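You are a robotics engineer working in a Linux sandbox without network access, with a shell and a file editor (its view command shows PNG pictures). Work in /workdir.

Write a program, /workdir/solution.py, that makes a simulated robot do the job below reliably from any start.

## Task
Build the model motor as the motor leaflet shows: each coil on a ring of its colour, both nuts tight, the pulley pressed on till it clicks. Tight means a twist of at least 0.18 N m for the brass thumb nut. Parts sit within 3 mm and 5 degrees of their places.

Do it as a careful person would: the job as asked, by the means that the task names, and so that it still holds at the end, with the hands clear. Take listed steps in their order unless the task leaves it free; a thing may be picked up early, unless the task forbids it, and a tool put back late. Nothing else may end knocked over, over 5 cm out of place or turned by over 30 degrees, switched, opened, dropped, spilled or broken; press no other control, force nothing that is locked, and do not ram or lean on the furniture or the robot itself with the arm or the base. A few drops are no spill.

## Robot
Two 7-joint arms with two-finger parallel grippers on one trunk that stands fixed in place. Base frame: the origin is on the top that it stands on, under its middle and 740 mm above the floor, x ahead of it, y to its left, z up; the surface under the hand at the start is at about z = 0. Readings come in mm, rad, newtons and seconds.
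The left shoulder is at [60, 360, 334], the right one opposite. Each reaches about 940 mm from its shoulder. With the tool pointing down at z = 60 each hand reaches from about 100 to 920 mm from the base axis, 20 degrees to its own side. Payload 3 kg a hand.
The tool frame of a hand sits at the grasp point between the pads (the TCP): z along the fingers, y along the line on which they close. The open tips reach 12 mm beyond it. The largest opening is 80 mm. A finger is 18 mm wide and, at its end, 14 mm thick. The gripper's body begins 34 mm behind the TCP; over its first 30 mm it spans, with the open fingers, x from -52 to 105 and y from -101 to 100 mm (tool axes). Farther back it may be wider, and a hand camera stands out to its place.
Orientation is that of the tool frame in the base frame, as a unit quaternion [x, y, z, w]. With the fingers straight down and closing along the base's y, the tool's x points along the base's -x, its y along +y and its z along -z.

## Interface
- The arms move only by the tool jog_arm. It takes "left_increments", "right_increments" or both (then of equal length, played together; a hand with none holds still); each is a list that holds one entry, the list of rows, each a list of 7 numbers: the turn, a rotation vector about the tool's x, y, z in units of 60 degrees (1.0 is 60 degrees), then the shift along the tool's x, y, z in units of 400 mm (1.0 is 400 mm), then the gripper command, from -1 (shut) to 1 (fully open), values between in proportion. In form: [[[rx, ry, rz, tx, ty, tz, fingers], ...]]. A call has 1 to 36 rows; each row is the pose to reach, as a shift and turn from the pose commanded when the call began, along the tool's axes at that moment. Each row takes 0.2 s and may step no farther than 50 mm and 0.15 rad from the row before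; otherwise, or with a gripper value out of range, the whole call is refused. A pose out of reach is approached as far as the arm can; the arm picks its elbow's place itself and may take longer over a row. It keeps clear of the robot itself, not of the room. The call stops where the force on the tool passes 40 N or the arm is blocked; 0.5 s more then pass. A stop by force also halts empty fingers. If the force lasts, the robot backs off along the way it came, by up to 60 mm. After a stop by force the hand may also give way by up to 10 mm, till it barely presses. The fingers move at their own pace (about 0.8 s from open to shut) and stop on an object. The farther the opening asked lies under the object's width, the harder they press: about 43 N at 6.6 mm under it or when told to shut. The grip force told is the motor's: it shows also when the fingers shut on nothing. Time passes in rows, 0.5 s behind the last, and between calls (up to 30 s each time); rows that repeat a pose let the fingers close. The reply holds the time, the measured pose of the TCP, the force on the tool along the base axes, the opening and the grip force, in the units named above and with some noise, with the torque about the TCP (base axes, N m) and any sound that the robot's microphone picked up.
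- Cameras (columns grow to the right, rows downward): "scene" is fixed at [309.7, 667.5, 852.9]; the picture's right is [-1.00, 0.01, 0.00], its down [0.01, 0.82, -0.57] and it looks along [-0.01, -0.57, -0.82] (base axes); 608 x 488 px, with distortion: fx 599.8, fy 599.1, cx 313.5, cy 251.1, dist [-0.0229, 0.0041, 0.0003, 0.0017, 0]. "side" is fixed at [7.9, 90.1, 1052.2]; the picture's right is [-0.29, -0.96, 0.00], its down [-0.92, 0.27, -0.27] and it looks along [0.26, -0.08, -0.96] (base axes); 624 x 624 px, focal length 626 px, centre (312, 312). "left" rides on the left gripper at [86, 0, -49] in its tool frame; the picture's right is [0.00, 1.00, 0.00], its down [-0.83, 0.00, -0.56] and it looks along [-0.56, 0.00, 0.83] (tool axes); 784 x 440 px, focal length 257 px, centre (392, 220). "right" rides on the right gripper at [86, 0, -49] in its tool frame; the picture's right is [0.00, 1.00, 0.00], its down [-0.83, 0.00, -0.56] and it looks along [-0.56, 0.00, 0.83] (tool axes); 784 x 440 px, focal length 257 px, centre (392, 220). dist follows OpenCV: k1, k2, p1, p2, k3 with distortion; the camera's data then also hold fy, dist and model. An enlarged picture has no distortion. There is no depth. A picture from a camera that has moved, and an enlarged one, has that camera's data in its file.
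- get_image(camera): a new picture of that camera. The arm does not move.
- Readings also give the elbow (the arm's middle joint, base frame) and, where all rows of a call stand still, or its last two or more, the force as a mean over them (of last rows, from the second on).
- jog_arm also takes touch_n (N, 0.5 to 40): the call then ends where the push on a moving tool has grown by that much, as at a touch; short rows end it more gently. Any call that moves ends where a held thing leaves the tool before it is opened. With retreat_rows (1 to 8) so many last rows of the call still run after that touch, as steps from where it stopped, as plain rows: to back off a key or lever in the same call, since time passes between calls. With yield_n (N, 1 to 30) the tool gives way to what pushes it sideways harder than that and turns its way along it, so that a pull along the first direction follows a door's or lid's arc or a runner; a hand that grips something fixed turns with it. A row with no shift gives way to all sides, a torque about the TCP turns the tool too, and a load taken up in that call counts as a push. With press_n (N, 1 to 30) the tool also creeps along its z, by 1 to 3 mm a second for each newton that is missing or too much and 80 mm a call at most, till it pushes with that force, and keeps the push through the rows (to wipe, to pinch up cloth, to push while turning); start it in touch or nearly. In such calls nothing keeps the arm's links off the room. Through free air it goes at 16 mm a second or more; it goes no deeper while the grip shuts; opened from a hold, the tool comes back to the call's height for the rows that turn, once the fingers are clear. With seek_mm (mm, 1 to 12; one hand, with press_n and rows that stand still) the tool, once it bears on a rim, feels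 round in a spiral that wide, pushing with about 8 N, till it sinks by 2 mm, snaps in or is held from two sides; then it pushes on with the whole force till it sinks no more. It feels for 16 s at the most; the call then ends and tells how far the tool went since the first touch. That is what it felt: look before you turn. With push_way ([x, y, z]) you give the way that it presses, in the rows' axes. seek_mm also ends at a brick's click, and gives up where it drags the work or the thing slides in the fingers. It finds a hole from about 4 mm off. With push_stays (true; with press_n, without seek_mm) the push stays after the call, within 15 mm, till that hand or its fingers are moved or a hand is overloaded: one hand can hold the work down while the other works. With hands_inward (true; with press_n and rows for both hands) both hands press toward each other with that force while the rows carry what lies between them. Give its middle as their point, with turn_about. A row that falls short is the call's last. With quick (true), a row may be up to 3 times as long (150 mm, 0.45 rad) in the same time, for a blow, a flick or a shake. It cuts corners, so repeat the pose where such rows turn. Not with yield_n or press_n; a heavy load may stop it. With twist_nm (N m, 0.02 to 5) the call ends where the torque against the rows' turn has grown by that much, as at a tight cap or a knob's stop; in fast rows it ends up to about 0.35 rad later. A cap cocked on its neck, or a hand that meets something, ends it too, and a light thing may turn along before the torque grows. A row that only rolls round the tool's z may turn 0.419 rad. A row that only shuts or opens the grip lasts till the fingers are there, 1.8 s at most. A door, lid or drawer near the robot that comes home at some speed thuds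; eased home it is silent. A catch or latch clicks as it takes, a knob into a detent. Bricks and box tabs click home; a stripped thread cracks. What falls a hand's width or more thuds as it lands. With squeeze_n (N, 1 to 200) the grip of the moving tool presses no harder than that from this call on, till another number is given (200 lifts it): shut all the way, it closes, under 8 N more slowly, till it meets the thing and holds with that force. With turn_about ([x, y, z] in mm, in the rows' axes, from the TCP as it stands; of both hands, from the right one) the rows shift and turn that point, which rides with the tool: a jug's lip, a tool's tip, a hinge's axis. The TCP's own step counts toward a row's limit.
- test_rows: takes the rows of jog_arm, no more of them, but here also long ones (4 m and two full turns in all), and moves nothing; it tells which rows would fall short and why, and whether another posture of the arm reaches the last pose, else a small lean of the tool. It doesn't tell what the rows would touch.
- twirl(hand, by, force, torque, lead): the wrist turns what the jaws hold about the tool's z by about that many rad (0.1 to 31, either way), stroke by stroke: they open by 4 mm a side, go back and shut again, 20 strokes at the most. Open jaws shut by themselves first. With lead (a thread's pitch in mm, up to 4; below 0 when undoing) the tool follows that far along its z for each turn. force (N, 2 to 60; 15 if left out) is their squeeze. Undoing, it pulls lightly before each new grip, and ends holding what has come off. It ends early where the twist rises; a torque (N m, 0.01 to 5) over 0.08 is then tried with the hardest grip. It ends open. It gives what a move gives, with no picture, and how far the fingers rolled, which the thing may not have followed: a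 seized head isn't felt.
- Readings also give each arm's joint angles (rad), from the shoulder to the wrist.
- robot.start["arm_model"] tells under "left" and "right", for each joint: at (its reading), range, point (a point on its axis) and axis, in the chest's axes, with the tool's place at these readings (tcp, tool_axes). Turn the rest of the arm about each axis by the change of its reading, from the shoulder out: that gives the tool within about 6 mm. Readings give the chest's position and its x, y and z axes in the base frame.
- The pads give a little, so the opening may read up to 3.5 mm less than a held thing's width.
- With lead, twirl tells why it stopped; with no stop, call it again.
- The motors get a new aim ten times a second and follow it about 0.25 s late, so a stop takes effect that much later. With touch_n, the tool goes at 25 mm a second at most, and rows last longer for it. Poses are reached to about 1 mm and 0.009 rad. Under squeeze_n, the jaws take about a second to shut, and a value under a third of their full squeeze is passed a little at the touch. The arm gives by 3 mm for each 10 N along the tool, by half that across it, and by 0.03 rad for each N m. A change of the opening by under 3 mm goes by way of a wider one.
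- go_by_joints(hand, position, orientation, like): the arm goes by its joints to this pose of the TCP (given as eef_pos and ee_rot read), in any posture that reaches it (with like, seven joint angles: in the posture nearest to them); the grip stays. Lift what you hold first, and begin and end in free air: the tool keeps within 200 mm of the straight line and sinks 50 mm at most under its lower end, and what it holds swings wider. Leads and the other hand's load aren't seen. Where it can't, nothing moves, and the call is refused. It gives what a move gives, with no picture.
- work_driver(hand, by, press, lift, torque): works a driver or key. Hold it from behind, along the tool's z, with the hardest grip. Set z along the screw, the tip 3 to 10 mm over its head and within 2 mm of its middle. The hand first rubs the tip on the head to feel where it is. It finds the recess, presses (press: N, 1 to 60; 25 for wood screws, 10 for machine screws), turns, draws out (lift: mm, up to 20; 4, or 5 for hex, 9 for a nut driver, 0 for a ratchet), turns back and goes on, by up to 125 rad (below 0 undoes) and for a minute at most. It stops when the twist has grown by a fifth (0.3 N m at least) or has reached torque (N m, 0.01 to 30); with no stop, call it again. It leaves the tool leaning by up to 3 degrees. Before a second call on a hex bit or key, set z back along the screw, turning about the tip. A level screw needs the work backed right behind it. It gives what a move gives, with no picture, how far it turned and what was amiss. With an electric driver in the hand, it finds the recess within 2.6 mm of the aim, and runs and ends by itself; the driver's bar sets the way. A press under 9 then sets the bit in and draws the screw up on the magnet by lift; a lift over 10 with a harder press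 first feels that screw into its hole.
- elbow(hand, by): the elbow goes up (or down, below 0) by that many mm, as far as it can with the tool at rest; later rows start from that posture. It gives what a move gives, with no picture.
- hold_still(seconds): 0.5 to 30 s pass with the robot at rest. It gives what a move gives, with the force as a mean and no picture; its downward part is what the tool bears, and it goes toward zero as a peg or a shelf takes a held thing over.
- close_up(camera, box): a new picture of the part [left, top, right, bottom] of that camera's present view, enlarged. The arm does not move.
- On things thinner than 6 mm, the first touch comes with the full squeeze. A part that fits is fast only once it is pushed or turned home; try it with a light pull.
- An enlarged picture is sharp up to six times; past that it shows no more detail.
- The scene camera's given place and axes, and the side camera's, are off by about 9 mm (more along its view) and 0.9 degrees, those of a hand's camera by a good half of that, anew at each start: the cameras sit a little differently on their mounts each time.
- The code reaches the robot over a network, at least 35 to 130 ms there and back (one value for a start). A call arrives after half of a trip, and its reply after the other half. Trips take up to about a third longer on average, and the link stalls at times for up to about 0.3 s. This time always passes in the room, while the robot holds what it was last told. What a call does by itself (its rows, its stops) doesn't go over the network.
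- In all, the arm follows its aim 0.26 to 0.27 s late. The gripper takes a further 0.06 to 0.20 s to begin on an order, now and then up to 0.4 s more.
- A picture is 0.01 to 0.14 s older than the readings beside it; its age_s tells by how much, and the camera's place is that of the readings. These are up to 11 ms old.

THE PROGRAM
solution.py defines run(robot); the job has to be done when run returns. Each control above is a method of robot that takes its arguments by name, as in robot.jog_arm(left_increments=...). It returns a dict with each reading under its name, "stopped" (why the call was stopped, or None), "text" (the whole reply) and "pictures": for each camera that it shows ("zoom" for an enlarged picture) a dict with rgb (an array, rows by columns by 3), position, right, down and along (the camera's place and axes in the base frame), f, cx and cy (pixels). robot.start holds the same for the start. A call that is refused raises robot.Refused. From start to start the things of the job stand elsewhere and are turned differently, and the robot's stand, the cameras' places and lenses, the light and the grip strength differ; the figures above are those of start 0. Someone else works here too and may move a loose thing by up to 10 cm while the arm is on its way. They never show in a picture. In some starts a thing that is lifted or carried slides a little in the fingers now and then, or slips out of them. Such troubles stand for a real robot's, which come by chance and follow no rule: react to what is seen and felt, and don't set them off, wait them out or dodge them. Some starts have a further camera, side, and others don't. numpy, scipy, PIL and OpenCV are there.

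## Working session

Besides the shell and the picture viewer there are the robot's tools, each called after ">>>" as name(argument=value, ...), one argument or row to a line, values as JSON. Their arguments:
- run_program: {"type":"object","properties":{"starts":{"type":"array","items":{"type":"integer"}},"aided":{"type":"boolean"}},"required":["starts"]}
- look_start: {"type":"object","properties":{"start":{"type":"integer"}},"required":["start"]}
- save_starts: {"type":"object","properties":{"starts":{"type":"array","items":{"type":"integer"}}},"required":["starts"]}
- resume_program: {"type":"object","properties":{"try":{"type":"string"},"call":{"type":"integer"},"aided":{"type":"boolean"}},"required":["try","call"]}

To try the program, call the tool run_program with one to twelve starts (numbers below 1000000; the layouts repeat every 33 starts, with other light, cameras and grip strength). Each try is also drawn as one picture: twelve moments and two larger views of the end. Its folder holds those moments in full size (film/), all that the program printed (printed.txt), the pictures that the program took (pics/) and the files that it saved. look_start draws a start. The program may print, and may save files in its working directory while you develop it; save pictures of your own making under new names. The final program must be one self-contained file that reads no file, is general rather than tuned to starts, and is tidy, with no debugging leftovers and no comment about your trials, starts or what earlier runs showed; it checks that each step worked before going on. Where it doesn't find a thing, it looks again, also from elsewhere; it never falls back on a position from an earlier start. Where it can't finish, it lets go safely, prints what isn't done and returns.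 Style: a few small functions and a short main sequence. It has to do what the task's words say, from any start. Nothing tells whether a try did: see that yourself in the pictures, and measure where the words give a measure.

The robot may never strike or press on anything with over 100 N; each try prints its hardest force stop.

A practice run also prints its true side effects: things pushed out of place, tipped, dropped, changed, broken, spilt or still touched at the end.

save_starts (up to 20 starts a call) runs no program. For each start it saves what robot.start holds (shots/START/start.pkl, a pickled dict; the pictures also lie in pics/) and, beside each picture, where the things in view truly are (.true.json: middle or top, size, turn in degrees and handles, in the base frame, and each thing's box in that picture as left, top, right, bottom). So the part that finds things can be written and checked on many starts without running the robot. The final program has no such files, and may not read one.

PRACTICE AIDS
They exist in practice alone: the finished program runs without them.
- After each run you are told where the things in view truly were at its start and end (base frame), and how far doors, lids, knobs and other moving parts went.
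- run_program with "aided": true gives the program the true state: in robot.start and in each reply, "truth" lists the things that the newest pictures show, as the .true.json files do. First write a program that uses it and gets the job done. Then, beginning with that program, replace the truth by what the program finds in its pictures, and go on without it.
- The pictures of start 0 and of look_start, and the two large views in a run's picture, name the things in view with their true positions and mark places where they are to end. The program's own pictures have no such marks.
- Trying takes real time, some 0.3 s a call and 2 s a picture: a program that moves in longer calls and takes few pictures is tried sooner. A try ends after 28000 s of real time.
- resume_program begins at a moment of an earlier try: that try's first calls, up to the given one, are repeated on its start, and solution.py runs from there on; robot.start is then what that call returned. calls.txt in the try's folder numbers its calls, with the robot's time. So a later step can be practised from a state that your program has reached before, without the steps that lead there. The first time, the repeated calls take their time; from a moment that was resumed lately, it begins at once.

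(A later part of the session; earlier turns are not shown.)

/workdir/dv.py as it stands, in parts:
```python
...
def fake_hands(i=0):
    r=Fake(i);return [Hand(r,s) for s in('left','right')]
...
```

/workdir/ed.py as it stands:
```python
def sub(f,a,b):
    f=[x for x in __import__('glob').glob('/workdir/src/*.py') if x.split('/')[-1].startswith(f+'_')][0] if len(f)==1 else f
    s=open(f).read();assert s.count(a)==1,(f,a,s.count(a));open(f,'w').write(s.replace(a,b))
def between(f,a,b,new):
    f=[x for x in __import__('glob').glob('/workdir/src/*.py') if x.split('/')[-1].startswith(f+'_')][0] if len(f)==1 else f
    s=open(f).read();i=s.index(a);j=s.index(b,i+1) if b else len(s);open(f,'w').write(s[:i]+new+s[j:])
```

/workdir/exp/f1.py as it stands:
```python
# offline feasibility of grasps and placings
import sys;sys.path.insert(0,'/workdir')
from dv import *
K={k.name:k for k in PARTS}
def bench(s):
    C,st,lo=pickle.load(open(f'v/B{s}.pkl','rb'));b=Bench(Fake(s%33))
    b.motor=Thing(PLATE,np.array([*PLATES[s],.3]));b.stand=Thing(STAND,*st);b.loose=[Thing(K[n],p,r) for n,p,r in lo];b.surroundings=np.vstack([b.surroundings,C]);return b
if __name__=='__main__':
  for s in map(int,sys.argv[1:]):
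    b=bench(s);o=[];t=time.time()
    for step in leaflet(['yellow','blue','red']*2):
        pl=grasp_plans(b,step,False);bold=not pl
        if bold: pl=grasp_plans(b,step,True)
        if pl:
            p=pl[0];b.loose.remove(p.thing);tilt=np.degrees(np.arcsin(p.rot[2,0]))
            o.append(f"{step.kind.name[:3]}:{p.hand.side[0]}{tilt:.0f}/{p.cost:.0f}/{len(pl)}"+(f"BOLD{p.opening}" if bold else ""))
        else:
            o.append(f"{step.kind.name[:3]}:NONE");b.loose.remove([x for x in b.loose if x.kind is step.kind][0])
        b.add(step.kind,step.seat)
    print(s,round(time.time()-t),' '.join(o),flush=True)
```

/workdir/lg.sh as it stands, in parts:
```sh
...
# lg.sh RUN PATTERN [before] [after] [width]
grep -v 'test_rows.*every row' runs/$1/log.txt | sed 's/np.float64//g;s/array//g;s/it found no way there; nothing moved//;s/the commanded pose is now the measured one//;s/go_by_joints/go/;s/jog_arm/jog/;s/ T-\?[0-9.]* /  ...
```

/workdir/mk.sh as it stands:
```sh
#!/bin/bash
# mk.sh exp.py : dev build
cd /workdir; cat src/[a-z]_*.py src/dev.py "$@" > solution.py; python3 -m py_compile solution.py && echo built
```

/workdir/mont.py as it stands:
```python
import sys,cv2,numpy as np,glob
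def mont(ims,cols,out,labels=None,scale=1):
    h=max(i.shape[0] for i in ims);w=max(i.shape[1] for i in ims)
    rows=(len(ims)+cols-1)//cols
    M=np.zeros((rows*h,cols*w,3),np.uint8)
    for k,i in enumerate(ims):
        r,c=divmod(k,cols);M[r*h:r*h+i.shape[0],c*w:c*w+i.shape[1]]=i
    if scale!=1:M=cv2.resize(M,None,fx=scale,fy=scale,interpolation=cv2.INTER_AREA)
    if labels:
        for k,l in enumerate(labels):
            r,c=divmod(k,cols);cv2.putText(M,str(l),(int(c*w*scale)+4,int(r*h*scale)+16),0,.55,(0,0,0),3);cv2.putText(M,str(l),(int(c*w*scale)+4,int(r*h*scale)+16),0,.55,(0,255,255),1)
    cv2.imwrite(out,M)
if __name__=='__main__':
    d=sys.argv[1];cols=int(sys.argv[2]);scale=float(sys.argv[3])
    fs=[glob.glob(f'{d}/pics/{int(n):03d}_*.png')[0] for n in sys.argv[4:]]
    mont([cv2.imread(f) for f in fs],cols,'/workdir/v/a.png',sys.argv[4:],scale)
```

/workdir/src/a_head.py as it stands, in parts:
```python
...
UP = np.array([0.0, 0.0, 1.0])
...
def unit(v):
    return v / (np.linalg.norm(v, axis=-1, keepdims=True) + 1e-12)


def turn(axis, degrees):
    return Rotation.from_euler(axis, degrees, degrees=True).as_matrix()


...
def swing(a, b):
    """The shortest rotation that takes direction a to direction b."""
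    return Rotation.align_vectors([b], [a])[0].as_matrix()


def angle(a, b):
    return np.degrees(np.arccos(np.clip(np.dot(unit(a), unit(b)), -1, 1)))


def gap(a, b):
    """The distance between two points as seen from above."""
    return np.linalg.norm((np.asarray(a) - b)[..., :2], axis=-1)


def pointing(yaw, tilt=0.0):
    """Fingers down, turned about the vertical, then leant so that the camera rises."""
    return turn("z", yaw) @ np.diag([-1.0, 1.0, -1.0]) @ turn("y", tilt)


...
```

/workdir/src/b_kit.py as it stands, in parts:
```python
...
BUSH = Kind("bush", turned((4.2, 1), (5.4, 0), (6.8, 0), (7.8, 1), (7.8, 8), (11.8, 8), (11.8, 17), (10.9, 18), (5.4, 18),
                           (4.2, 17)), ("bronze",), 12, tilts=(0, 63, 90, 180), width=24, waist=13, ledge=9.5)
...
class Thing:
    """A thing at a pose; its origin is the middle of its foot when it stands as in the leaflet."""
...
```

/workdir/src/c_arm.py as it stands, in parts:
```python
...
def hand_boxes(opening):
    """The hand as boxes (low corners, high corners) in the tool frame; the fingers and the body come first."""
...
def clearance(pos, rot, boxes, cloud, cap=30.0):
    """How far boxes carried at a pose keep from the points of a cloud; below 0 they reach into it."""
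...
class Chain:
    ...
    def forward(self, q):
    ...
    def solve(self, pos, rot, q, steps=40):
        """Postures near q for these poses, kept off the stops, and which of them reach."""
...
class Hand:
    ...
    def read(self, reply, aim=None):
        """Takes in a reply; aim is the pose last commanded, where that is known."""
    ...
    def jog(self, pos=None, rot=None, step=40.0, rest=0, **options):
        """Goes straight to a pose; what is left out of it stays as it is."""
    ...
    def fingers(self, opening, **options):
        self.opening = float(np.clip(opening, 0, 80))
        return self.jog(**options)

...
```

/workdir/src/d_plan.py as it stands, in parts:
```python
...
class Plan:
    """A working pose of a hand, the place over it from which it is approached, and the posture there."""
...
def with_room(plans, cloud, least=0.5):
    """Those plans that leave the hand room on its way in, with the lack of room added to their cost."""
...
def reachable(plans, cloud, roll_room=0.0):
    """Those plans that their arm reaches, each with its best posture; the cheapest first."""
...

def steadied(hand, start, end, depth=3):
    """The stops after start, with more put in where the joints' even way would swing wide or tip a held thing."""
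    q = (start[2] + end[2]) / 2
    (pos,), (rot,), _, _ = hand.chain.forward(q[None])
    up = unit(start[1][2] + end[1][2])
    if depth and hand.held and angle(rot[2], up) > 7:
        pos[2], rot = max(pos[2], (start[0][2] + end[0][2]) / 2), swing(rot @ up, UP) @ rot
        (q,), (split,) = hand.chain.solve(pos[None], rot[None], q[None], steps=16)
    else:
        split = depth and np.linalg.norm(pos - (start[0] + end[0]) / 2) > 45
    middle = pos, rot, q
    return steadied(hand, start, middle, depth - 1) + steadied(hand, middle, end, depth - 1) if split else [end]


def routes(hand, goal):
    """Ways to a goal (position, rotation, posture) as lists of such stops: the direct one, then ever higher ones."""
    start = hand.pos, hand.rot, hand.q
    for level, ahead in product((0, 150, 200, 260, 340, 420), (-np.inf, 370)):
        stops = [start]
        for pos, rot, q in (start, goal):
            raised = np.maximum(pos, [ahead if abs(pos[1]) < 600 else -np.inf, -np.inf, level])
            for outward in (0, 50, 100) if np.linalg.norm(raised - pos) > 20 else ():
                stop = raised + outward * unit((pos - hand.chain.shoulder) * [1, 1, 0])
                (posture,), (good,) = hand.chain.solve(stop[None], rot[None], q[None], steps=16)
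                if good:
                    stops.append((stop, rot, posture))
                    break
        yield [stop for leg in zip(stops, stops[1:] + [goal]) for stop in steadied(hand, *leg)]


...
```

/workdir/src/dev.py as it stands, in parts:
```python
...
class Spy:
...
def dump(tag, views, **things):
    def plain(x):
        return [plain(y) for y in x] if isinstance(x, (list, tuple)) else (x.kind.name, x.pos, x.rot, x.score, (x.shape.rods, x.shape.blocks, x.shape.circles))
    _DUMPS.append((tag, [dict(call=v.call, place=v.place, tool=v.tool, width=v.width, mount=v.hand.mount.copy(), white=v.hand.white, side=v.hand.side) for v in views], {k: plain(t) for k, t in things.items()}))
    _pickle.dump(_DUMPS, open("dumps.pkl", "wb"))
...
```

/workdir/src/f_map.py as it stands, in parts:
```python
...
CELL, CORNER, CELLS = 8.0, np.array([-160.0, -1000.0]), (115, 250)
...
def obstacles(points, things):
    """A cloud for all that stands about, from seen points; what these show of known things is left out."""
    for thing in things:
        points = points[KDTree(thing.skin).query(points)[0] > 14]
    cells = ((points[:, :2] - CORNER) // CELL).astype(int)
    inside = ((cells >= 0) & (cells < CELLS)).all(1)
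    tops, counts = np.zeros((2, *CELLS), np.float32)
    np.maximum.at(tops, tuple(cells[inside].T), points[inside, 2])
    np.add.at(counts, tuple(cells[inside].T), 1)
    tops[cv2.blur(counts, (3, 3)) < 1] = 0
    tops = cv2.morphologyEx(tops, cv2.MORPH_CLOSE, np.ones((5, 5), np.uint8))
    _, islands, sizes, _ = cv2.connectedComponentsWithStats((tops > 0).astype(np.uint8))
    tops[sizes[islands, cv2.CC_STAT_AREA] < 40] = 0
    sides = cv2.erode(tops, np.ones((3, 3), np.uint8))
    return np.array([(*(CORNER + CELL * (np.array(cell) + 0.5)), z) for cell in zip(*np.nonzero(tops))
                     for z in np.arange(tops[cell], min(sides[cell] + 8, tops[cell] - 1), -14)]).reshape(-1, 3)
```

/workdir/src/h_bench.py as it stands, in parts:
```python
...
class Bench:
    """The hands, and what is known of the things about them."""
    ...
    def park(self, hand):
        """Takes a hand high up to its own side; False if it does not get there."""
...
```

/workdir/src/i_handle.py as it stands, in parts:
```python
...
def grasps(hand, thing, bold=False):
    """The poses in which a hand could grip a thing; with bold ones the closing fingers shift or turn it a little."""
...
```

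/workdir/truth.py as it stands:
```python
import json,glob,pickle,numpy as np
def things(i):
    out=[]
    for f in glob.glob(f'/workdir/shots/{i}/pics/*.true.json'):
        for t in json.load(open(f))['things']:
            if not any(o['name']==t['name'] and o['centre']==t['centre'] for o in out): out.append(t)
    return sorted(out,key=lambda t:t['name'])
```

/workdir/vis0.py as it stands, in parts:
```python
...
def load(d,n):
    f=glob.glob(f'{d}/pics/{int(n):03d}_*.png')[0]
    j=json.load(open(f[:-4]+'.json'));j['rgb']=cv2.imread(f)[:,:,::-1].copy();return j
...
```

View /workdir/runs/022_start130/film.png

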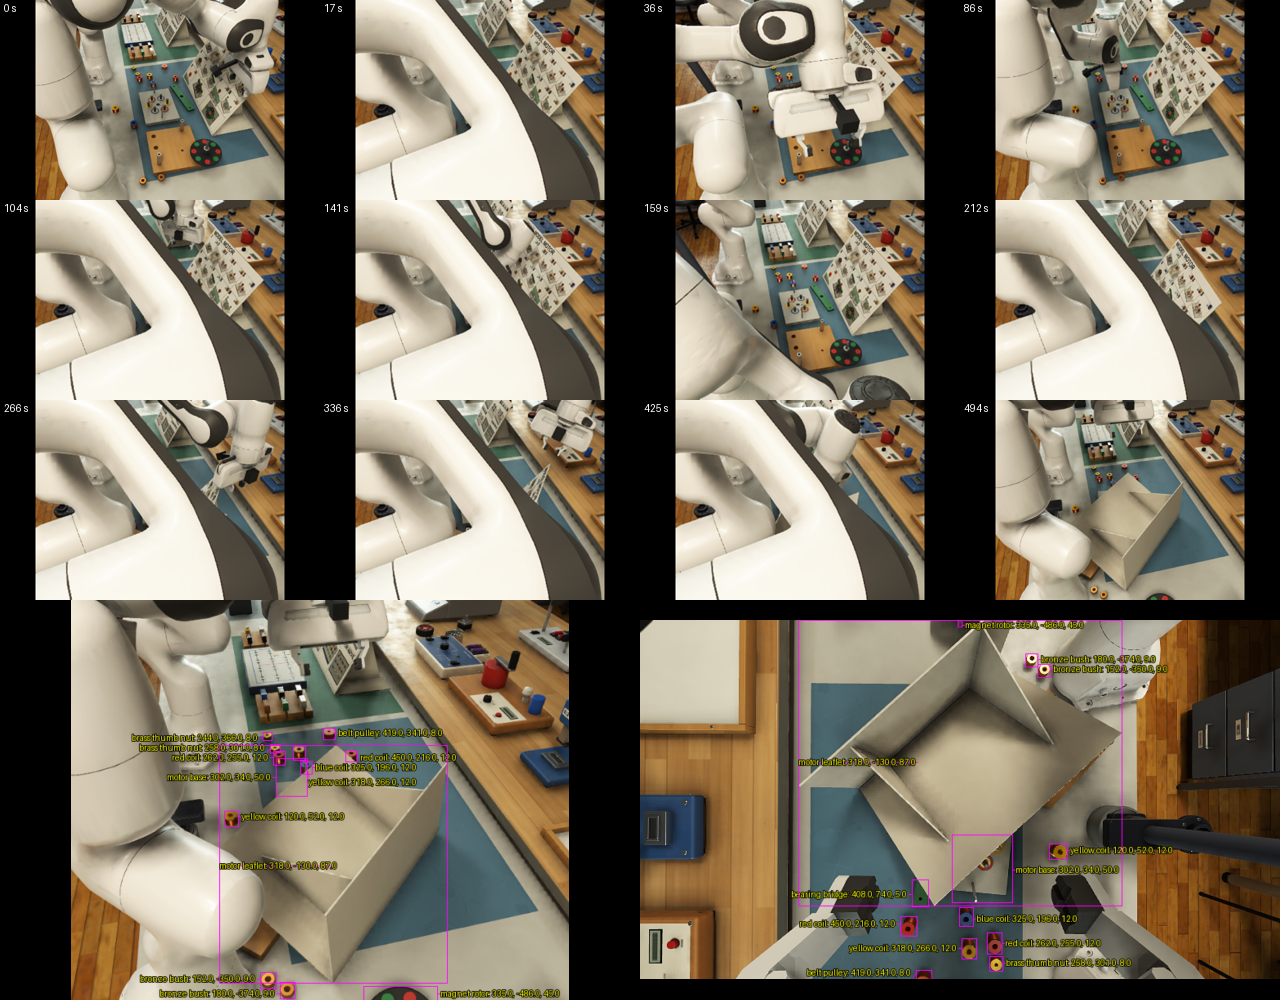

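```bash
cd /workdir; cat > exp/m1.py <<'E'
import sys;sys.path.insert(0,'/workdir');sys.path.insert(0,'/workdir/exp')
from f1 import *
from truth import things
ims=[]
for s in (55,64,36,38,52,62):
    C=pickle.load(open(f'v/B{s}.pkl','rb'))[0];t=[t for t in things(s%33) if t['name']=='motor leaflet'][0]
    R=turn('z',t['yaw']+90);L=(C-np.array([*t['centre'][:2],0]))@R;L=L[(abs(L[:,1])<260)&(abs(L[:,0])<160)]
    im=np.zeros((330,900,3),np.uint8)
    for x,y,z in L:
        cv2.circle(im,(int(x+160),int(320-z)),1,(0,255,0),-1);cv2.circle(im,(int(y+620),int(320-z)),1,(0,255,0) if x<0 else (255,200,0),-1)
    cv2.rectangle(im,(160-96,320),(160+96,55),(0,0,255));cv2.rectangle(im,(620-210,320),(620+210,55),(0,0,255));ims.append(im)
mont(ims,2,'v/a.png',list('123456'),.8)
E
python3 exp/m1.py; grep 'poor route' runs/022_start1[32][01]/log.txt | sed 's/np.float64//g' | python3 -c "
import sys,re
for l in sys.stdin: print(re.sub(r'(\d+\.\d\d)\d+',r'\1',l.strip())[5:330])" | head -6
```

```text
022_start121/log.txt:   poor route left [151.1 749.9 380.3] [ 290.  -411.3  147.1] 30.0 [(-4.30), (-4.30), (-4.30), (-4.30), (17.51), (-4.30), (-4.30), (-4.30), (-4.30), (-4.30), (-2.68), (-2.68)] [-1.41, -0.49, 0.06, 2.44, 0.03, 1.19, -1.37] [1.3, 1.2, -0.06, 0.62, 0.06, 1.32, -1.53]
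022_start130/log.txt:   poor route left [150.3 749.5 379.8] [ 207.6 -346.   114.9] 30.0 [(-10.00), (-10.00), (4.87), (-10.00), (17.15), (-10.00), (2.46), (-10.00), (2.95), (-10.00), (-4.55), (-4.55)] [-1.3, -0.49, -0.04, 2.43, -0.02, 1.2, -0.02] [1.02, 1.06, 0.4, 1.05, 0.09, 1.36, -2.16]Traceback (most recent call last):
  File "/workdir/exp/m1.py", line 6, in <module>
    C=pickle.load(open(f'v/B{s}.pkl','rb'))[0];t=[t for t in things(s%33) if t['name']=='motor leaflet'][0]
                                                 ~~~~~~~~~~~~~~~~~~~~~~~~~~~~~~~~~~~~~~~~~~~~~~~~~~~~~~~^^^
IndexError: list index out of range
```

View /workdir/v/a.png

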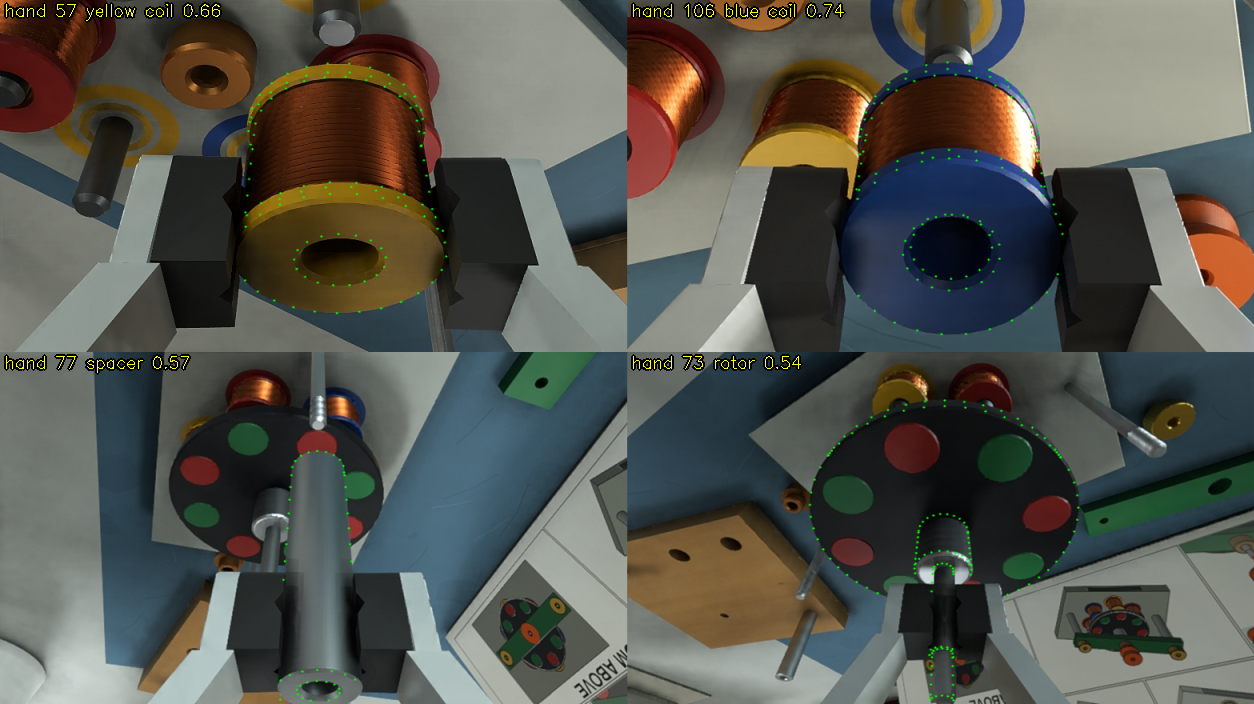

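```bash
cd /workdir && python3 - <<'E'
s=open('exp/m1.py').read()
s=s.replace("for s in (55,64,36,38,52,62):","for s,(x,y,yaw) in {55:(550,-457,-94),64:(590,23,-90),36:(602,174,-92),38:(580,-17,-91)}.items():").replace("t=[t for t in things(s%33) if t['name']=='motor leaflet'][0]","t=dict(yaw=yaw,centre=(x,y))")
open('exp/m1.py','w').write(s)
E
python3 exp/m1.py
```

```text
(no output)
```

View /workdir/v/a.png

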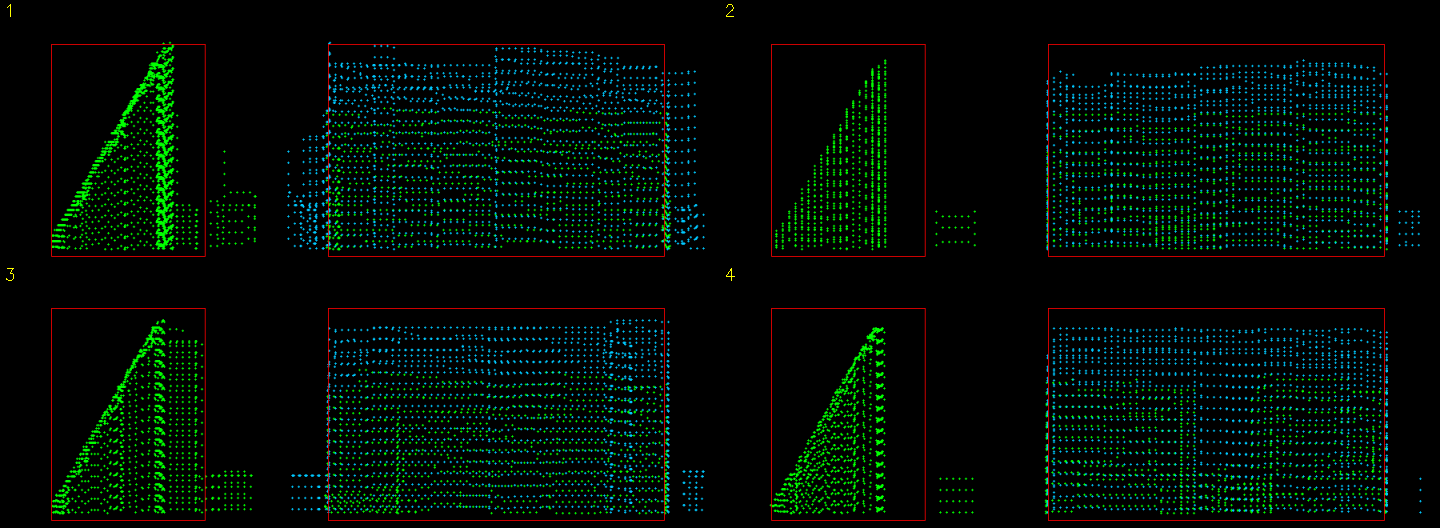

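```bash
cd /workdir && grep -h go_by runs/022_*/log.txt runs/021_*/log.txt | grep -v REFUSED | grep -o 'dq [0-9.]*' | awk '{d=$2; b=(d<0.05?0:d<0.1?1:d<0.2?2:d<0.5?3:4); h[b]++} END{for(k=0;k<5;k++)print k,h[k]}'; grep -H 'dq \(0\.[3-9]\|[1-9]\)' runs/022_*/log.txt runs/021_*/log.txt | grep -v stopped | cut -c6-130 | head -20; grep -h REFUSED runs/022_*/log.txt | sed 's/.*go_by_joints//;s/REFUSED it found no way there; nothing moved//' | awk 'NR%4==0' | head -40; python3 -c "
from dv import *
h=fake_hands()[0];print(h.chain.low,h.chain.high);print(h.chain.points)"
```

```text
0 1262
1 205
2 108
3 22
4 5
022_start100/log.txt:  #97 t108.2 go_by_joints l   -> [341.2, 31.0, 147.0] F[-0.1, -0.2, -0.1] T0.0 w80.1 g0.2 dq 0.30 
022_start104/log.txt:  #97 t99.8 go_by_joints l   -> [341.5, 30.8, 147.4] F[0.0, 0.2, 0.7] T-0.02 w80.0 g0.1 dq 0.31 
022_start107/log.txt:  #97 t103.7 go_by_joints l   -> [340.3, 29.5, 146.7] F[-0.1, -0.6, -0.2] T-0.03 w80.3 g0.1 dq 0.30 
022_start130/log.txt:  #6 t10.7 go_by_joints l   -> [299.7, -23.5, 391.3] F[0.0, 0.1, 0.4] T-0.03 w80.2 g0.0 dq 0.30 
022_start130/log.txt:  #98 t106.0 go_by_joints l   -> [340.7, 30.1, 146.5] F[-0.2, 0.1, -0.2] T-0.01 w80.2 g0.0 dq 0.30 
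021_start20/log.txt:  #91 t100.5 go_by_joints l   -> [341.6, 30.0, 146.8] F[0.3, -0.3, 0.6] T-0.01 w79.8 g0.1 dq 0.31 
021_start20/log.txt:  #130 t187.0 go_by_joints l   -> [299.6, -23.4, 391.4] F[-0.2, 0.5, 0.6] T-0.04 w79.6 g0.0 dq 0.48 
021_start20/log.txt:  #370 t527.1 go_by_joints l   -> [291.3, -8.6, 150.1] F[0.8, 0.0, -0.3] T-0.01 w28.6 g44.2 dq 0.45 
021_start7/log.txt:  #4 t7.2 go_by_joints l   -> [300.1, -23.8, 391.7] F[0.1, -0.8, 0.1] T0.03 w80.2 g0.1 dq 0.39 
021_start8/log.txt:  #90 t98.1 go_by_joints l   -> [339.7, 29.9, 147.1] F[-0.5, 0.4, -0.1] T0.01 w79.9 g0.1 dq 0.42 
 right  [252. 366. 116.] [1.45, 0.89, -0.25, 1.32, 0.56, 0.96, 1.48]
 right  [253. 365. 117.] [0.79, 0.9, 0.56, 1.53, 0.1, 0.61, -1.31]
 right  [252. 367. 114.] [1.24, 0.9, 0.11, 1.26, -0.1, 0.98, -0.21]
 right  [252. 367. 114.] [0.97, 0.97, 0.51, 1.25, -0.49, 1.04, -3.18]
 right  [295. 386. 114.] [1.17, 1.05, 0.17, 1.0, -0.17, 1.11, -0.76]
 right  [295. 386. 114.] [1.22, 1.04, 0.08, 1.0, -0.08, 1.1, -2.63]
 right  [296. 386. 116.] [1.35, 1.02, -0.24, 1.07, 0.53, 1.07, 1.5]
 right  [295. 385. 116.] [1.24, 0.87, 0.04, 1.39, -0.14, 0.63, 0.32]
 right  [311. 322. 150.] [1.18, 0.75, 0.05, 1.43, -0.04, 0.96, -2.43]
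 right  [311. 322. 114.] [0.94, 0.85, 0.37, 1.42, -0.34, 0.94, -3.06]
 right  [311. 323. 116.] [1.05, 1.05, 0.31, 0.98, -0.29, 1.41, -3.12]
 left  [ 250. -326.  112.] [1.22, 0.77, 0.11, 1.51, -0.1, 0.87, -0.22]
 left  [ 208. -346.  200.] [1.01, 0.95, 0.42, 1.02, 0.11, 1.49, -2.11]
 left  [ 208. -346.  115.] [1.25, 0.91, 0.0, 1.25, 0.53, 1.21, 1.0]
[-2.86 -1.73 -2.86  0.1  -2.86 -0.58 -3.65] [2.86 1.73 2.86 3.04 2.86 3.12 2.08]
[[ 59.9 360.1 333.9]
 [ 59.9 360.1 333.9]
 [ -9.3 370.1 642.1]
 [ 68.  347.8 660.2]
 [417.2 254.6 506.5]
 [417.2 254.6 506.5]
 [502.4 232.6 399.5]]
```

```bash
cd /workdir && python3 - <<'E'
from ed import *
between('d','def steadied(','def routes(','''def steadied(hand, start, end, depth=3):
    """The stops after start, with more put in where the joints' even way would swing wide or tip a held thing."""
    chain, q, middle = hand.chain, (start[2] + end[2])[None] / 2, (start[0] + end[0]) / 2
    (pos,), (rot,), _, _ = chain.forward(q)
    up = unit(start[1][2] + end[1][2])
    if not depth or (np.linalg.norm(pos - middle) < 45 and abs(start[2] - end[2])[:6].max() < 1.0
                     and angle(rot[2], up) < (7 if hand.held else 20)):
        return [end]
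    places, upright = np.linspace(middle, [*pos[:2], middle[2]], 6), swing(rot @ up, UP) @ rot
    postures, good = chain.solve(places, upright[None], q.repeat(6, 0), steps=16)
    good &= gap(places, chain.shoulder) > min(gap(start[0], chain.shoulder), gap(end[0], chain.shoulder), 400) - 20
    stop = (places[good][0], upright, postures[good][0]) if good.any() else (pos, rot, q[0])
    return steadied(hand, start, stop, depth - 1) + steadied(hand, stop, end, depth - 1)


''')
sub('f','''    sides = cv2.erode(''','''    ahead = int((350 - CORNER[0]) / CELL)  # the plain tops and the backs of tall things out there do not show
    tall = np.where(tops[ahead:] > 190, tops[ahead:] + 40, 0)
    tops[ahead:] = np.maximum(tops[ahead:], cv2.dilate(tall, np.ones((9, 1), np.uint8), anchor=(0, 8)))
    sides = cv2.erode(''')
E
cat > exp/e10.py <<'E'

def run(robot):
    robot = Spy(robot); bench = Bench(robot); out = []
    for hand in bench.hands:
        hand.jog(np.array([min(hand.pos[0], 520), hand.pos[1], 400.0]))
    for hand in bench.hands: bench.park(hand)
    for hand in bench.hands: hand.fingers(34)
    for x, y in ((186, -325), (250, -327), (295, -386), (135, -517), (145, -193), (18, -228)):
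        thing = Thing(BUSH, np.array([x, y, 0.]))
        for hand in bench.hands:
            G = [p for k, p in enumerate(grasps(hand, thing)) if (k // 6) % 2 == 0]
            P = reachable(with_room(G, bench.surroundings), bench.surroundings)
            for p in P:
                shift = hand.aim[1].T @ (p.pos - hand.aim[0]); twist = Rotation.from_matrix(hand.aim[1].T @ p.rot).as_rotvec()
                t = _time.time()
                r = robot._r.test_rows(**{f"{hand.side}_increments": [[[*(twist / np.radians(60)).tolist(), *(shift / 400).tolist(), -0.15]]]})
                out.append((x, y, hand.side, p.pos, p.rot, p.q, p.cost, r if isinstance(r, str) else r["text"], _time.time() - t))
            _pickle.dump(out, open("out.pkl", "wb"))
E
./mk.sh exp/e10.py
```

```text
built
```

>>> run_program(
  starts=[0],
)

```text
start 0: the program ran to its end; ended at 29 s after 198 calls; force stops 0; side effects: none; picture: runs/023_start0/film.png
truly, at the start (base frame, mm): red coil middle [493.0, 323.0, 12.0], turned -106.0 degrees; yellow coil middle [172.0, 171.0, 12.0], turned -48.0 degrees; blue coil middle [297.0, 331.0, 12.0], turned 114.0 degrees; red coil middle [259.0, 221.0, 12.0], turned -152.0 degrees; yellow coil middle [462.0, 393.0, 12.0], turned -53.0 degrees; blue coil middle [237.0, 322.0, 12.0], turned -76.0 degrees; spacer tube middle [251.0, -303.0, 50.0], turned -84.0 degrees; spacer tube middle [354.0, -155.0, 50.0], turned -84.0 degrees; bronze bush middle [460.0, -228.0, 9.0], turned 97.0 degrees; magnet rotor middle [342.0, -253.0, 56.0], turned -84.0 degrees; bearing bridge middle [435.0, 255.0, 5.0], turned -90.0 degrees; bronze bush middle [192.0, -99.0, 9.0], turned 90.0 degrees; brass thumb nut middle [197.0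, 35.0, 8.0], turned -42.0 degrees; brass thumb nut middle [436.0, 1.0, 8.0], turned -90.0 degrees; belt pulley middle [251.0, 396.0, 8.0], turned 7.0 degrees; motor leaflet middle [595.0, 53.0, 133.0], turned -86.0 degrees
truly, at the end (base frame, mm): red coil middle [493.0, 323.0, 12.0], turned -106.0 degrees; yellow coil middle [172.0, 171.0, 12.0], turned -48.0 degrees; blue coil middle [297.0, 331.0, 12.0], turned 114.0 degrees; red coil middle [259.0, 221.0, 12.0], turned -152.0 degrees; yellow coil middle [462.0, 393.0, 12.0], turned -53.0 degrees; blue coil middle [237.0, 322.0, 12.0], turned -76.0 degrees; spacer tube middle [251.0, -303.0, 50.0], turned -84.0 degrees; spacer tube middle [354.0, -155.0, 50.0], turned -84.0 degrees; bronze bush middle [460.0, -228.0, 9.0], turned 97.0 degrees; magnet rotor middle [342.0, -253.0, 56.0], turned -84.0 degrees; bearing bridge middle [435.0, 255.0, 5.0], turned -90.0 degrees; bronze bush middle [192.0, -99.0, 9.0], turned 90.0 degrees; brass thumb nut middle [197.0, 35.0, 8.0], turned -42.0 degrees; brass thumb nut middle [436.0, 1.0, 8.0], turned -90.0 degrees; belt pulley middle [251.0, 396.0, 8.0], turned 7.0 degrees; blue knurled nut middle [175.0, -754.0, 91.0], turned -90.0 degrees
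```

```bash
cd /workdir; cat > exp/a10.py <<'E'
import sys,re;sys.path.insert(0,'/workdir')
from dv import *
O=pickle.load(open(sys.argv[1],'rb'));print(len(O),np.mean([o[-1] for o in O]))
print(Counter(re.sub(r'-?[\d.]+','N',o[7]) for o in O).most_common(8))
import itertools
for key,g in itertools.groupby(O,key=lambda o:o[:3]):
    s=[]
    for o in g:
        tilt=np.degrees(np.arcsin(o[4][2,0]));y=o[4][:,1];yaw=np.degrees(np.arctan2(-y[0],y[1]))%360
        r='+' if 'every row' in o[7] else '-' if 'no clear' in o[7] else '~'
        s.append(f"{r}{tilt:.0f}/{yaw:.0f}({o[6]:.0f})")
    print(key,' '.join(s))
E
python3 exp/a10.py runs/023_start0/out.pkl; grep -c go_by runs/023_start0/log.txt; grep go_by runs/023_start0/log.txt | cut -c1-70
```

```text
190 0.5644779556675961
[("left hand would fall short: row N (row N: the arm would meet the robot's body; short by N mm and N rad; another posture of the arm reaches the last pose)", 75), ("left hand would fall short: row N (row N: the arm would meet the robot's body; short by N mm and N rad; no clear posture reaches the last pose from here; it does with the tool turned by [N, N, N] rad about the base axes)", 29), ('right hand would fall short: row N (row N: joint N, N at its end (N is at the shoulder); short by N mm and N rad; another posture of the arm reaches the last pose)', 26), ('every row is in reach', 24), ('left hand would fall short: row N (row N: joint N, N at its end (N is at the shoulder); short by N mm and N rad; another posture of the arm reaches the last pose)', 14), ("right hand would fall short: row N (row N: the arm would meet the robot's body; short by N mm and N rad; another posture of the arm reaches the last pose)", 10), ('left hand would fall short: row N (row N: joint N, N at its end (N is at the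 shoulder); short by N mm and N rad; no clear posture reaches the last pose from here; it does with the tool turned by [N, N, N] rad about the base axes)', 3), ('right hand would fall short: row N (row N: joint N at its end (N is at the shoulder); short by N mm and N rad; another posture of the arm reaches the last pose)', 3)]
(186, -325, 'left') ~-30/210(12) ~-30/180(13) --30/240(16) ~48/0(17) ~48/30(18) ~48/60(20) --30/150(22) -30/330(23) -30/60(27)
(186, -325, 'right') ~48/330(31)
(250, -327, 'left') ~-15/180(9) ~-15/210(9) ~-15/150(9) -15/330(9) ~15/0(9) ~15/30(10) ~0/180(11) ~-15/240(12) ~-30/180(12) ~-30/240(12) ~-30/210(12) ~30/0(12) ~30/330(12) ~-30/150(12) ~0/210(12) ~30/30(13) ~0/240(13) -0/90(13) -0/270(13) -0/120(13) -0/300(13) ~0/150(13) ~0/330(14) ~30/60(14) -0/0(14) ~48/0(16) ~48/30(17) -0/30(17) ~48/60(18) ~15/60(22) --30/300(22) -30/120(22) --30/270(23) -30/90(25) ~48/90(25)
(250, -327, 'right') +48/0(16) +48/30(16) +48/330(18) ~48/60(21) ~0/60(24) +30/330(28) ~-30/150(28) ~-30/210(31) ~-30/240(33)
(295, -386, 'left') ~0/330(5) ~0/150(5) ~0/180(5) ~0/210(6) ~0/0(6) ~0/270(6) ~0/300(7) ~0/120(7) ~0/240(7) ~-15/240(9) ~-15/210(9) ~-15/270(9) ~0/90(9) ~-15/300(10) ~15/120(10) ~-15/180(10) ~15/30(10) ~15/0(10) ~0/30(10) ~15/90(12) ~-30/240(12) ~15/150(12) ~-30/210(12) ~-30/270(13) ~30/30(13) ~-15/330(13) ~-30/300(13) ~30/120(14) ~30/60(15) ~30/90(15) ~15/60(16) ~48/30(17) ~48/60(18) ~48/90(18) ~-30/330(19) ~0/60(24) ~48/120(25)
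(295, -386, 'right') +48/0(15) +30/0(15) +48/330(15) +48/30(16) +48/300(17) ~-30/180(17) +30/330(17) +48/60(18) ~-30/150(19) +30/30(20) +30/300(24) ~-15/150(25) ~-30/210(25) ~-30/120(25) +15/0(27) +48/270(27) +15/330(27) ~15/240(27) ~0/180(27) ~-15/0(27) ~-15/300(27) ~15/180(27) ~15/210(30) ~-15/30(30) ~30/240(30) ~15/150(31) ~15/120(33)
(135, -517, 'right') +48/300(16) +48/270(19) +48/330(21) ~0/120(28) +30/300(28) ~0/150(29) +48/240(29) ~0/330(30) +30/270(30) +-30/90(31) -0/270(32) +-30/150(36) -0/240(54)
(145, -193, 'left') ~0/240(6) -0/150(9) ~0/300(9) ~-15/270(9) -0/330(9) -0/180(9) ~-15/240(9) ~0/270(9) ~-15/210(9) ~0/210(9) -0/120(9) -0/0(10) ~15/30(10) ~15/90(10) -0/90(11) ~-30/240(13) ~-30/210(13) ~-30/180(13) ~30/0(13) ~30/30(14) ~-30/270(15) -0/60(15) ~30/90(15) ~30/60(16) -0/30(16) ~48/0(16) ~15/240(17) -15/60(17) ~48/30(18) -48/330(18) ~15/270(18) ~48/60(20) --15/90(20) -30/330(21) --30/150(21) ~48/120(22) -30/120(22) -30/150(24) -15/210(26) -48/150(28) ~48/90(33)
(145, -193, 'right') ~48/60(16) ~48/30(18) ~48/90(18) ~-30/240(26) ~48/120(27) ~-30/270(27) ~-30/210(28) ~30/30(28) ~30/90(29) ~48/0(29) ~0/120(31) -0/90(33) ~30/120(37) ~-30/300(38) ~0/210(43)
(18, -228, 'left') -30/60(18)
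(18, -228, 'right') ~48/60(33) -48/150(39)
4
  #3 t4.7 go_by_joints l   -> [409.8, 561.0, 389.7] F[-0.2, 0.0, 0.5] 
  #4 t7.5 go_by_joints l   -> [150.6, 750.1, 379.9] F[-0.8, 0.0, 0.3] 
  #5 t9.5 go_by_joints r   -> [389.7, -560.3, 390.0] F[-0.3, -0.4, -0.
  #6 t11.5 go_by_joints r   -> [149.5, -750.3, 379.6] F[0.7, 0.8, -0.1
```

```bash
cd /workdir && sed -n '/===== bush/,/TROUBLE/p' runs/022_start130/log.txt | sed 's/np.float64//g;s/it found no way there; nothing moved//;s/go_by_joints/go/;s/F\[.*dq/dq/' | cut -c1-130 | head -50
```

```text
===== bush 109 wall 19:28:13
  #110 t140.7 jog_arm l [0. 0. 0.]  -> [358.7, 30.7, 141.1] F[0.2, 0.1, -0.4] T-0.01 w34.4 g0.1  
  #111 t142.1 go l   -> [351.9, -144.5, 122.5] dq 0.01 
  #111 go left REFUSED  [ 250. -326.  112.] [1.22, 0.77, 0.11, 1.51, -0.1, 0.87, -0.22]
  #111 go left REFUSED  [ 250. -325.  114.] [0.98, 0.73, 0.33, 1.69, -0.03, 0.58, -0.86]
  #112 t143.3 go l   -> [351.9, -144.8, 150.9] dq 0.01 
  #113 t145.2 go l   -> [556.4, 119.9, 229.7] dq 0.00 
  #114 t147.7 go l   -> [561.7, 433.2, 295.5] dq 0.25 
  #115 t150.5 go l   -> [395.2, 667.8, 346.0] dq 0.02 
  #116 t153.0 go l   -> [151.1, 750.1, 380.0] dq 0.00 
  #117 t154.6 jog_arm r [0. 0. 0.]  -> [150.2, -750.2, 379.9] F[0.0, -0.1, -0.8] T0.0 w33.5 g0.0  
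  #118 t156.6 go r   -> [201.9, -787.9, 306.9] dq 0.01 
  #119 t158.5 go r   -> [327.6, -718.5, 212.5] dq 0.00 
  #119 go right REFUSED  [ 375. -517.  131.] [0.78, -0.31, -1.69, 2.83, -1.79, 0.01, -2.12]
  #119 go right REFUSED  [ 368. -515.  121.] [0.86, -0.29, -1.77, 2.84, -1.73, -0.0, -0.62]
  #120 t189.3 go r   -> [202.1, -787.7, 307.2] dq 0.00 
  #121 t191.2 go r   -> [150.5, -749.8, 380.0] dq 0.00 
  #122 t192.9 jog_arm l [0. 0. 0.]  -> [149.9, 750.3, 379.8] F[1.0, 1.1, 0.7] T0.01 w30.1 g0.0  
  #123 t195.0 go l   -> [438.6, 690.7, 380.8] dq 0.01 
  #124 t196.8 go l   -> [660.6, 415.0, 348.8] dq 0.02 
  #125 t198.5 go l   -> [653.3, 10.2, 286.1] dq 0.00 
  #126 t199.9 go l   -> [581.1, -138.4, 275.8] dq 0.37 ['stopped (left hand): the force on the tool passed its limit at 40 N (the 
TROUBLE the arm met something on its way
```

```bash
cd /workdir && cat > exp/e10.py <<'E'

def run(robot):
    robot = Spy(robot); bench = Bench(robot); out = []
    rng = np.random.default_rng(int(abs(robot.start["left_eef_pos"][0]) * 10))
    for hand in bench.hands:
        hand.jog(np.array([min(hand.pos[0], 520), hand.pos[1], 400.0]))
    for hand in bench.hands: bench.park(hand)
    for hand in bench.hands: hand.fingers(34)
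    P = []
    while len(P) < 900:
        hand = bench.hands[rng.integers(2)]
        c = [(60, 360), (60, -360), (0, 0)][rng.choice(3, p=[.4, .4, .2])]
        b, d = rng.uniform(-1.7, 1.7), rng.uniform(110, 320)
        pos = np.array([c[0] + d * np.cos(b), c[1] + d * np.sin(b), rng.choice([15, 60, 105, 105, 150, 200])])
        rot = pointing(rng.uniform(0, 360), rng.choice([0, 0, 15, -15, 30, -30, 48]))
        p = Plan(hand, pos, rot, pos, opening=34.)
        if -5 < clearance(pos, rot, hand_boxes(34.), bench.surroundings, 200) < 130: P.append(p)
    P = reachable(P, np.array([[0, 0, -999.]]))
    for p in [P[k] for k in rng.permutation(len(P))[:330]]:
        hand = p.hand
        shift = hand.aim[1].T @ (p.pos - hand.aim[0]); twist = Rotation.from_matrix(hand.aim[1].T @ p.rot).as_rotvec()
        r = robot._r.test_rows(**{f"{hand.side}_increments": [[[*(twist / np.radians(60)).tolist(), *(shift / 400).tolist(), -0.15]]]})
        out.append((hand.side, p.pos, p.rot, p.q, p.cost, r if isinstance(r, str) else r["text"]))
    _pickle.dump(out, open("out.pkl", "wb"))
E
./mk.sh exp/e10.py
```

```text
built
```

>>> run_program(
  starts=[0,1,8],
)

```text
start 0: the program ran to its end; ended at 48 s after 338 calls; force stops 0; side effects: none; picture: runs/024_start0/film.png
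truly, at the start (base frame, mm): red coil middle [493.0, 323.0, 12.0], turned -106.0 degrees; yellow coil middle [172.0, 171.0, 12.0], turned -48.0 degrees; blue coil middle [297.0, 331.0, 12.0], turned 114.0 degrees; red coil middle [259.0, 221.0, 12.0], turned -152.0 degrees; yellow coil middle [462.0, 393.0, 12.0], turned -53.0 degrees; blue coil middle [237.0, 322.0, 12.0], turned -76.0 degrees; spacer tube middle [251.0, -303.0, 50.0], turned -84.0 degrees; spacer tube middle [354.0, -155.0, 50.0], turned -84.0 degrees; bronze bush middle [460.0, -228.0, 9.0], turned 97.0 degrees; magnet rotor middle [342.0, -253.0, 56.0], turned -84.0 degrees; bearing bridge middle [435.0, 255.0, 5.0], turned -90.0 degrees; bronze bush middle [192.0, -99.0, 9.0], turned 90.0 degrees; brass thumb nut middle [197.0, 35.0, 8.0], turned -42.0 degrees; brass thumb nut middle [436.0, 1.0, 8.0], turned -90.0 degrees; belt pulley middle [251.0, 396.0, 8.0], turned 7.0 degrees; motor leaflet middle [595.0, 53.0, 133.0], turned -86.0 degrees
truly, at the end (base frame, mm): red coil middle [493.0, 323.0, 12.0], turned -106.0 degrees; yellow coil middle [172.0, 171.0, 12.0], turned -48.0 degrees; blue coil middle [297.0, 331.0, 12.0], turned 114.0 degrees; red coil middle [259.0, 221.0, 12.0], turned -152.0 degrees; yellow coil middle [462.0, 393.0, 12.0], turned -53.0 degrees; blue coil middle [237.0, 322.0, 12.0], turned -76.0 degrees; spacer tube middle [251.0, -303.0, 50.0], turned -84.0 degrees; spacer tube middle [354.0, -155.0, 50.0], turned -84.0 degrees; bronze bush middle [460.0, -228.0, 9.0], turned 97.0 degrees; magnet rotor middle [342.0, -253.0, 56.0], turned -84.0 degrees; bearing bridge middle [435.0, 255.0, 5.0], turned -90.0 degrees; bronze bush middle [192.0, -99.0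, 9.0], turned 90.0 degrees; brass thumb nut middle [197.0, 35.0, 8.0], turned -42.0 degrees; brass thumb nut middle [436.0, 1.0, 8.0], turned -90.0 degrees; belt pulley middle [251.0, 396.0, 8.0], turned 7.0 degrees; blue knurled nut middle [175.0, -754.0, 91.0], turned -90.0 degrees

start 1: the program ran to its end; ended at 50 s after 338 calls; force stops 0; side effects: none; picture: runs/024_start1/film.png
truly, at the start (base frame, mm): red coil middle [97.0, 182.0, 12.0], turned 55.0 degrees; yellow coil middle [288.0, 272.0, 12.0], turned 32.0 degrees; blue coil middle [149.0, 32.0, 12.0], turned -26.0 degrees; red coil middle [179.0, 242.0, 12.0], turned -52.0 degrees; yellow coil middle [287.0, 189.0, 12.0], turned 68.0 degrees; blue coil middle [253.0, 367.0, 12.0], turned -75.0 degrees; spacer tube middle [269.0, -302.0, 50.0], turned -105.0 degrees; spacer tube middle [417.0, -200.0, 50.0], turned -105.0 degrees; bronze bush middle [145.0, -193.0, 9.0], turned -179.0 degrees; magnet rotor middle [372.0, -288.0, 56.0], turned -105.0 degrees; bearing bridge middle [457.0, 197.0, 5.0], turned -95.0 degrees; bronze bush middle [299.0, -101.0, 9.0], turned -88.0 degrees; brass thumb nut middle [376.0, 168.0, 8.0], turned 170.0 degrees; brass thumb nut middle [533.0, 323.0, 8.0], turned -128.0 degrees; belt pulley middle [199.0, 156.0, 8.0], turned 7.0 degrees; press lever middle [884.0, -47.0, 337.0], turned to -0.0 degrees (shut 0.0, open 90.0)
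truly, at the end (base frame, mm): red coil middle [97.0, 182.0, 12.0], turned 55.0 degrees; yellow coil middle [288.0, 272.0, 12.0], turned 32.0 degrees; blue coil middle [149.0, 32.0, 12.0], turned -26.0 degrees; red coil middle [179.0, 242.0, 12.0], turned -52.0 degrees; yellow coil middle [287.0, 189.0, 12.0], turned 68.0 degrees; blue coil middle [253.0, 367.0, 12.0], turned -75.0 degrees; spacer tube middle [269.0, -302.0, 50.0], turned -105.0 degrees; spacer tube middle [417.0, -200.0, 50.0], turned -105.0 degrees; bronze bush middle [145.0, -193.0, 9.0], turned -179.0 degrees; magnet rotor middle [372.0, -288.0, 56.0], turned -105.0 degrees; bearing bridge middle [457.0, 197.0, 5.0], turned -95.0 degrees; bronze bush middle [299.0, -101.0, 9.0], turned -88.0 degrees; brass thumb nut middle [376.0, 168.0, 8.0], turned 170.0 degrees; brass thumb nut middle [533.0, 323.0, 8.0], turned -128.0 degrees; belt pulley middle [199.0, 156.0, 8.0], turned 7.0 degrees; blue knurled nut middle [175.0, -754.0, 91.0], turned -90.0 degrees
truly, parts that move: press lever turns from 0 (shut) to 90 (open) degrees: -0 at the start, -0 to -0 on the way, -0 at the end

start 8: the program ran to its end; ended at 64 s after 338 calls; force stops 0; side effects: none; picture: runs/024_start8/film.png
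truly, at the start (base frame, mm): red coil middle [444.0, 104.0, 12.0], turned -152.0 degrees; yellow coil middle [453.0, 156.0, 12.0], turned -178.0 degrees; blue coil middle [173.0, 119.0, 12.0], turned -96.0 degrees; red coil middle [106.0, 218.0, 12.0], turned 180.0 degrees; yellow coil middle [274.0, 194.0, 12.0], turned 72.0 degrees; blue coil middle [96.0, 155.0, 12.0], turned -51.0 degrees; spacer tube middle [253.0, -341.0, 50.0], turned -65.0 degrees; spacer tube middle [304.0, -168.0, 50.0], turned -65.0 degrees; bronze bush middle [183.0, -26.0, 9.0], turned 136.0 degrees; magnet rotor middle [324.0, -264.0, 56.0], turned -65.0 degrees; bearing bridge middle [414.0, 318.0, 5.0], turned -93.0 degrees; bronze bush middle [148.0, -98.0, 9.0], turned -94.0 degrees; brass thumb nut middle [228.0, 332.0, 8.0], turned 107.0 degrees; brass thumb nut middle [249.0, 260.0, 8.0], turned -10.0 degrees; belt pulley middle [572.0, 250.0, 8.0], turned -147.0 degrees; motor leaflet middle [598.0, -72.0, 133.0], turned -93.0 degrees
truly, at the end (base frame, mm): red coil middle [444.0, 104.0, 12.0], turned -152.0 degrees; yellow coil middle [453.0, 156.0, 12.0], turned -178.0 degrees; blue coil middle [173.0, 119.0, 12.0], turned -96.0 degrees; red coil middle [106.0, 218.0, 12.0], turned 180.0 degrees; yellow coil middle [274.0, 194.0, 12.0], turned 72.0 degrees; blue coil middle [96.0, 155.0, 12.0], turned -51.0 degrees; spacer tube middle [253.0, -341.0, 50.0], turned -65.0 degrees; spacer tube middle [304.0, -168.0, 50.0], turned -65.0 degrees; bronze bush middle [183.0, -26.0, 9.0], turned 136.0 degrees; magnet rotor middle [324.0, -264.0, 56.0], turned -65.0 degrees; bearing bridge middle [414.0, 318.0, 5.0], turned -93.0 degrees; bronze bush middle [148.0, -98.0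, 9.0], turned -94.0 degrees; brass thumb nut middle [228.0, 332.0, 8.0], turned 107.0 degrees; brass thumb nut middle [249.0, 260.0, 8.0], turned -10.0 degrees; belt pulley middle [572.0, 250.0, 8.0], turned -147.0 degrees; blue knurled nut middle [175.0, -754.0, 91.0], turned -90.0 degrees
```

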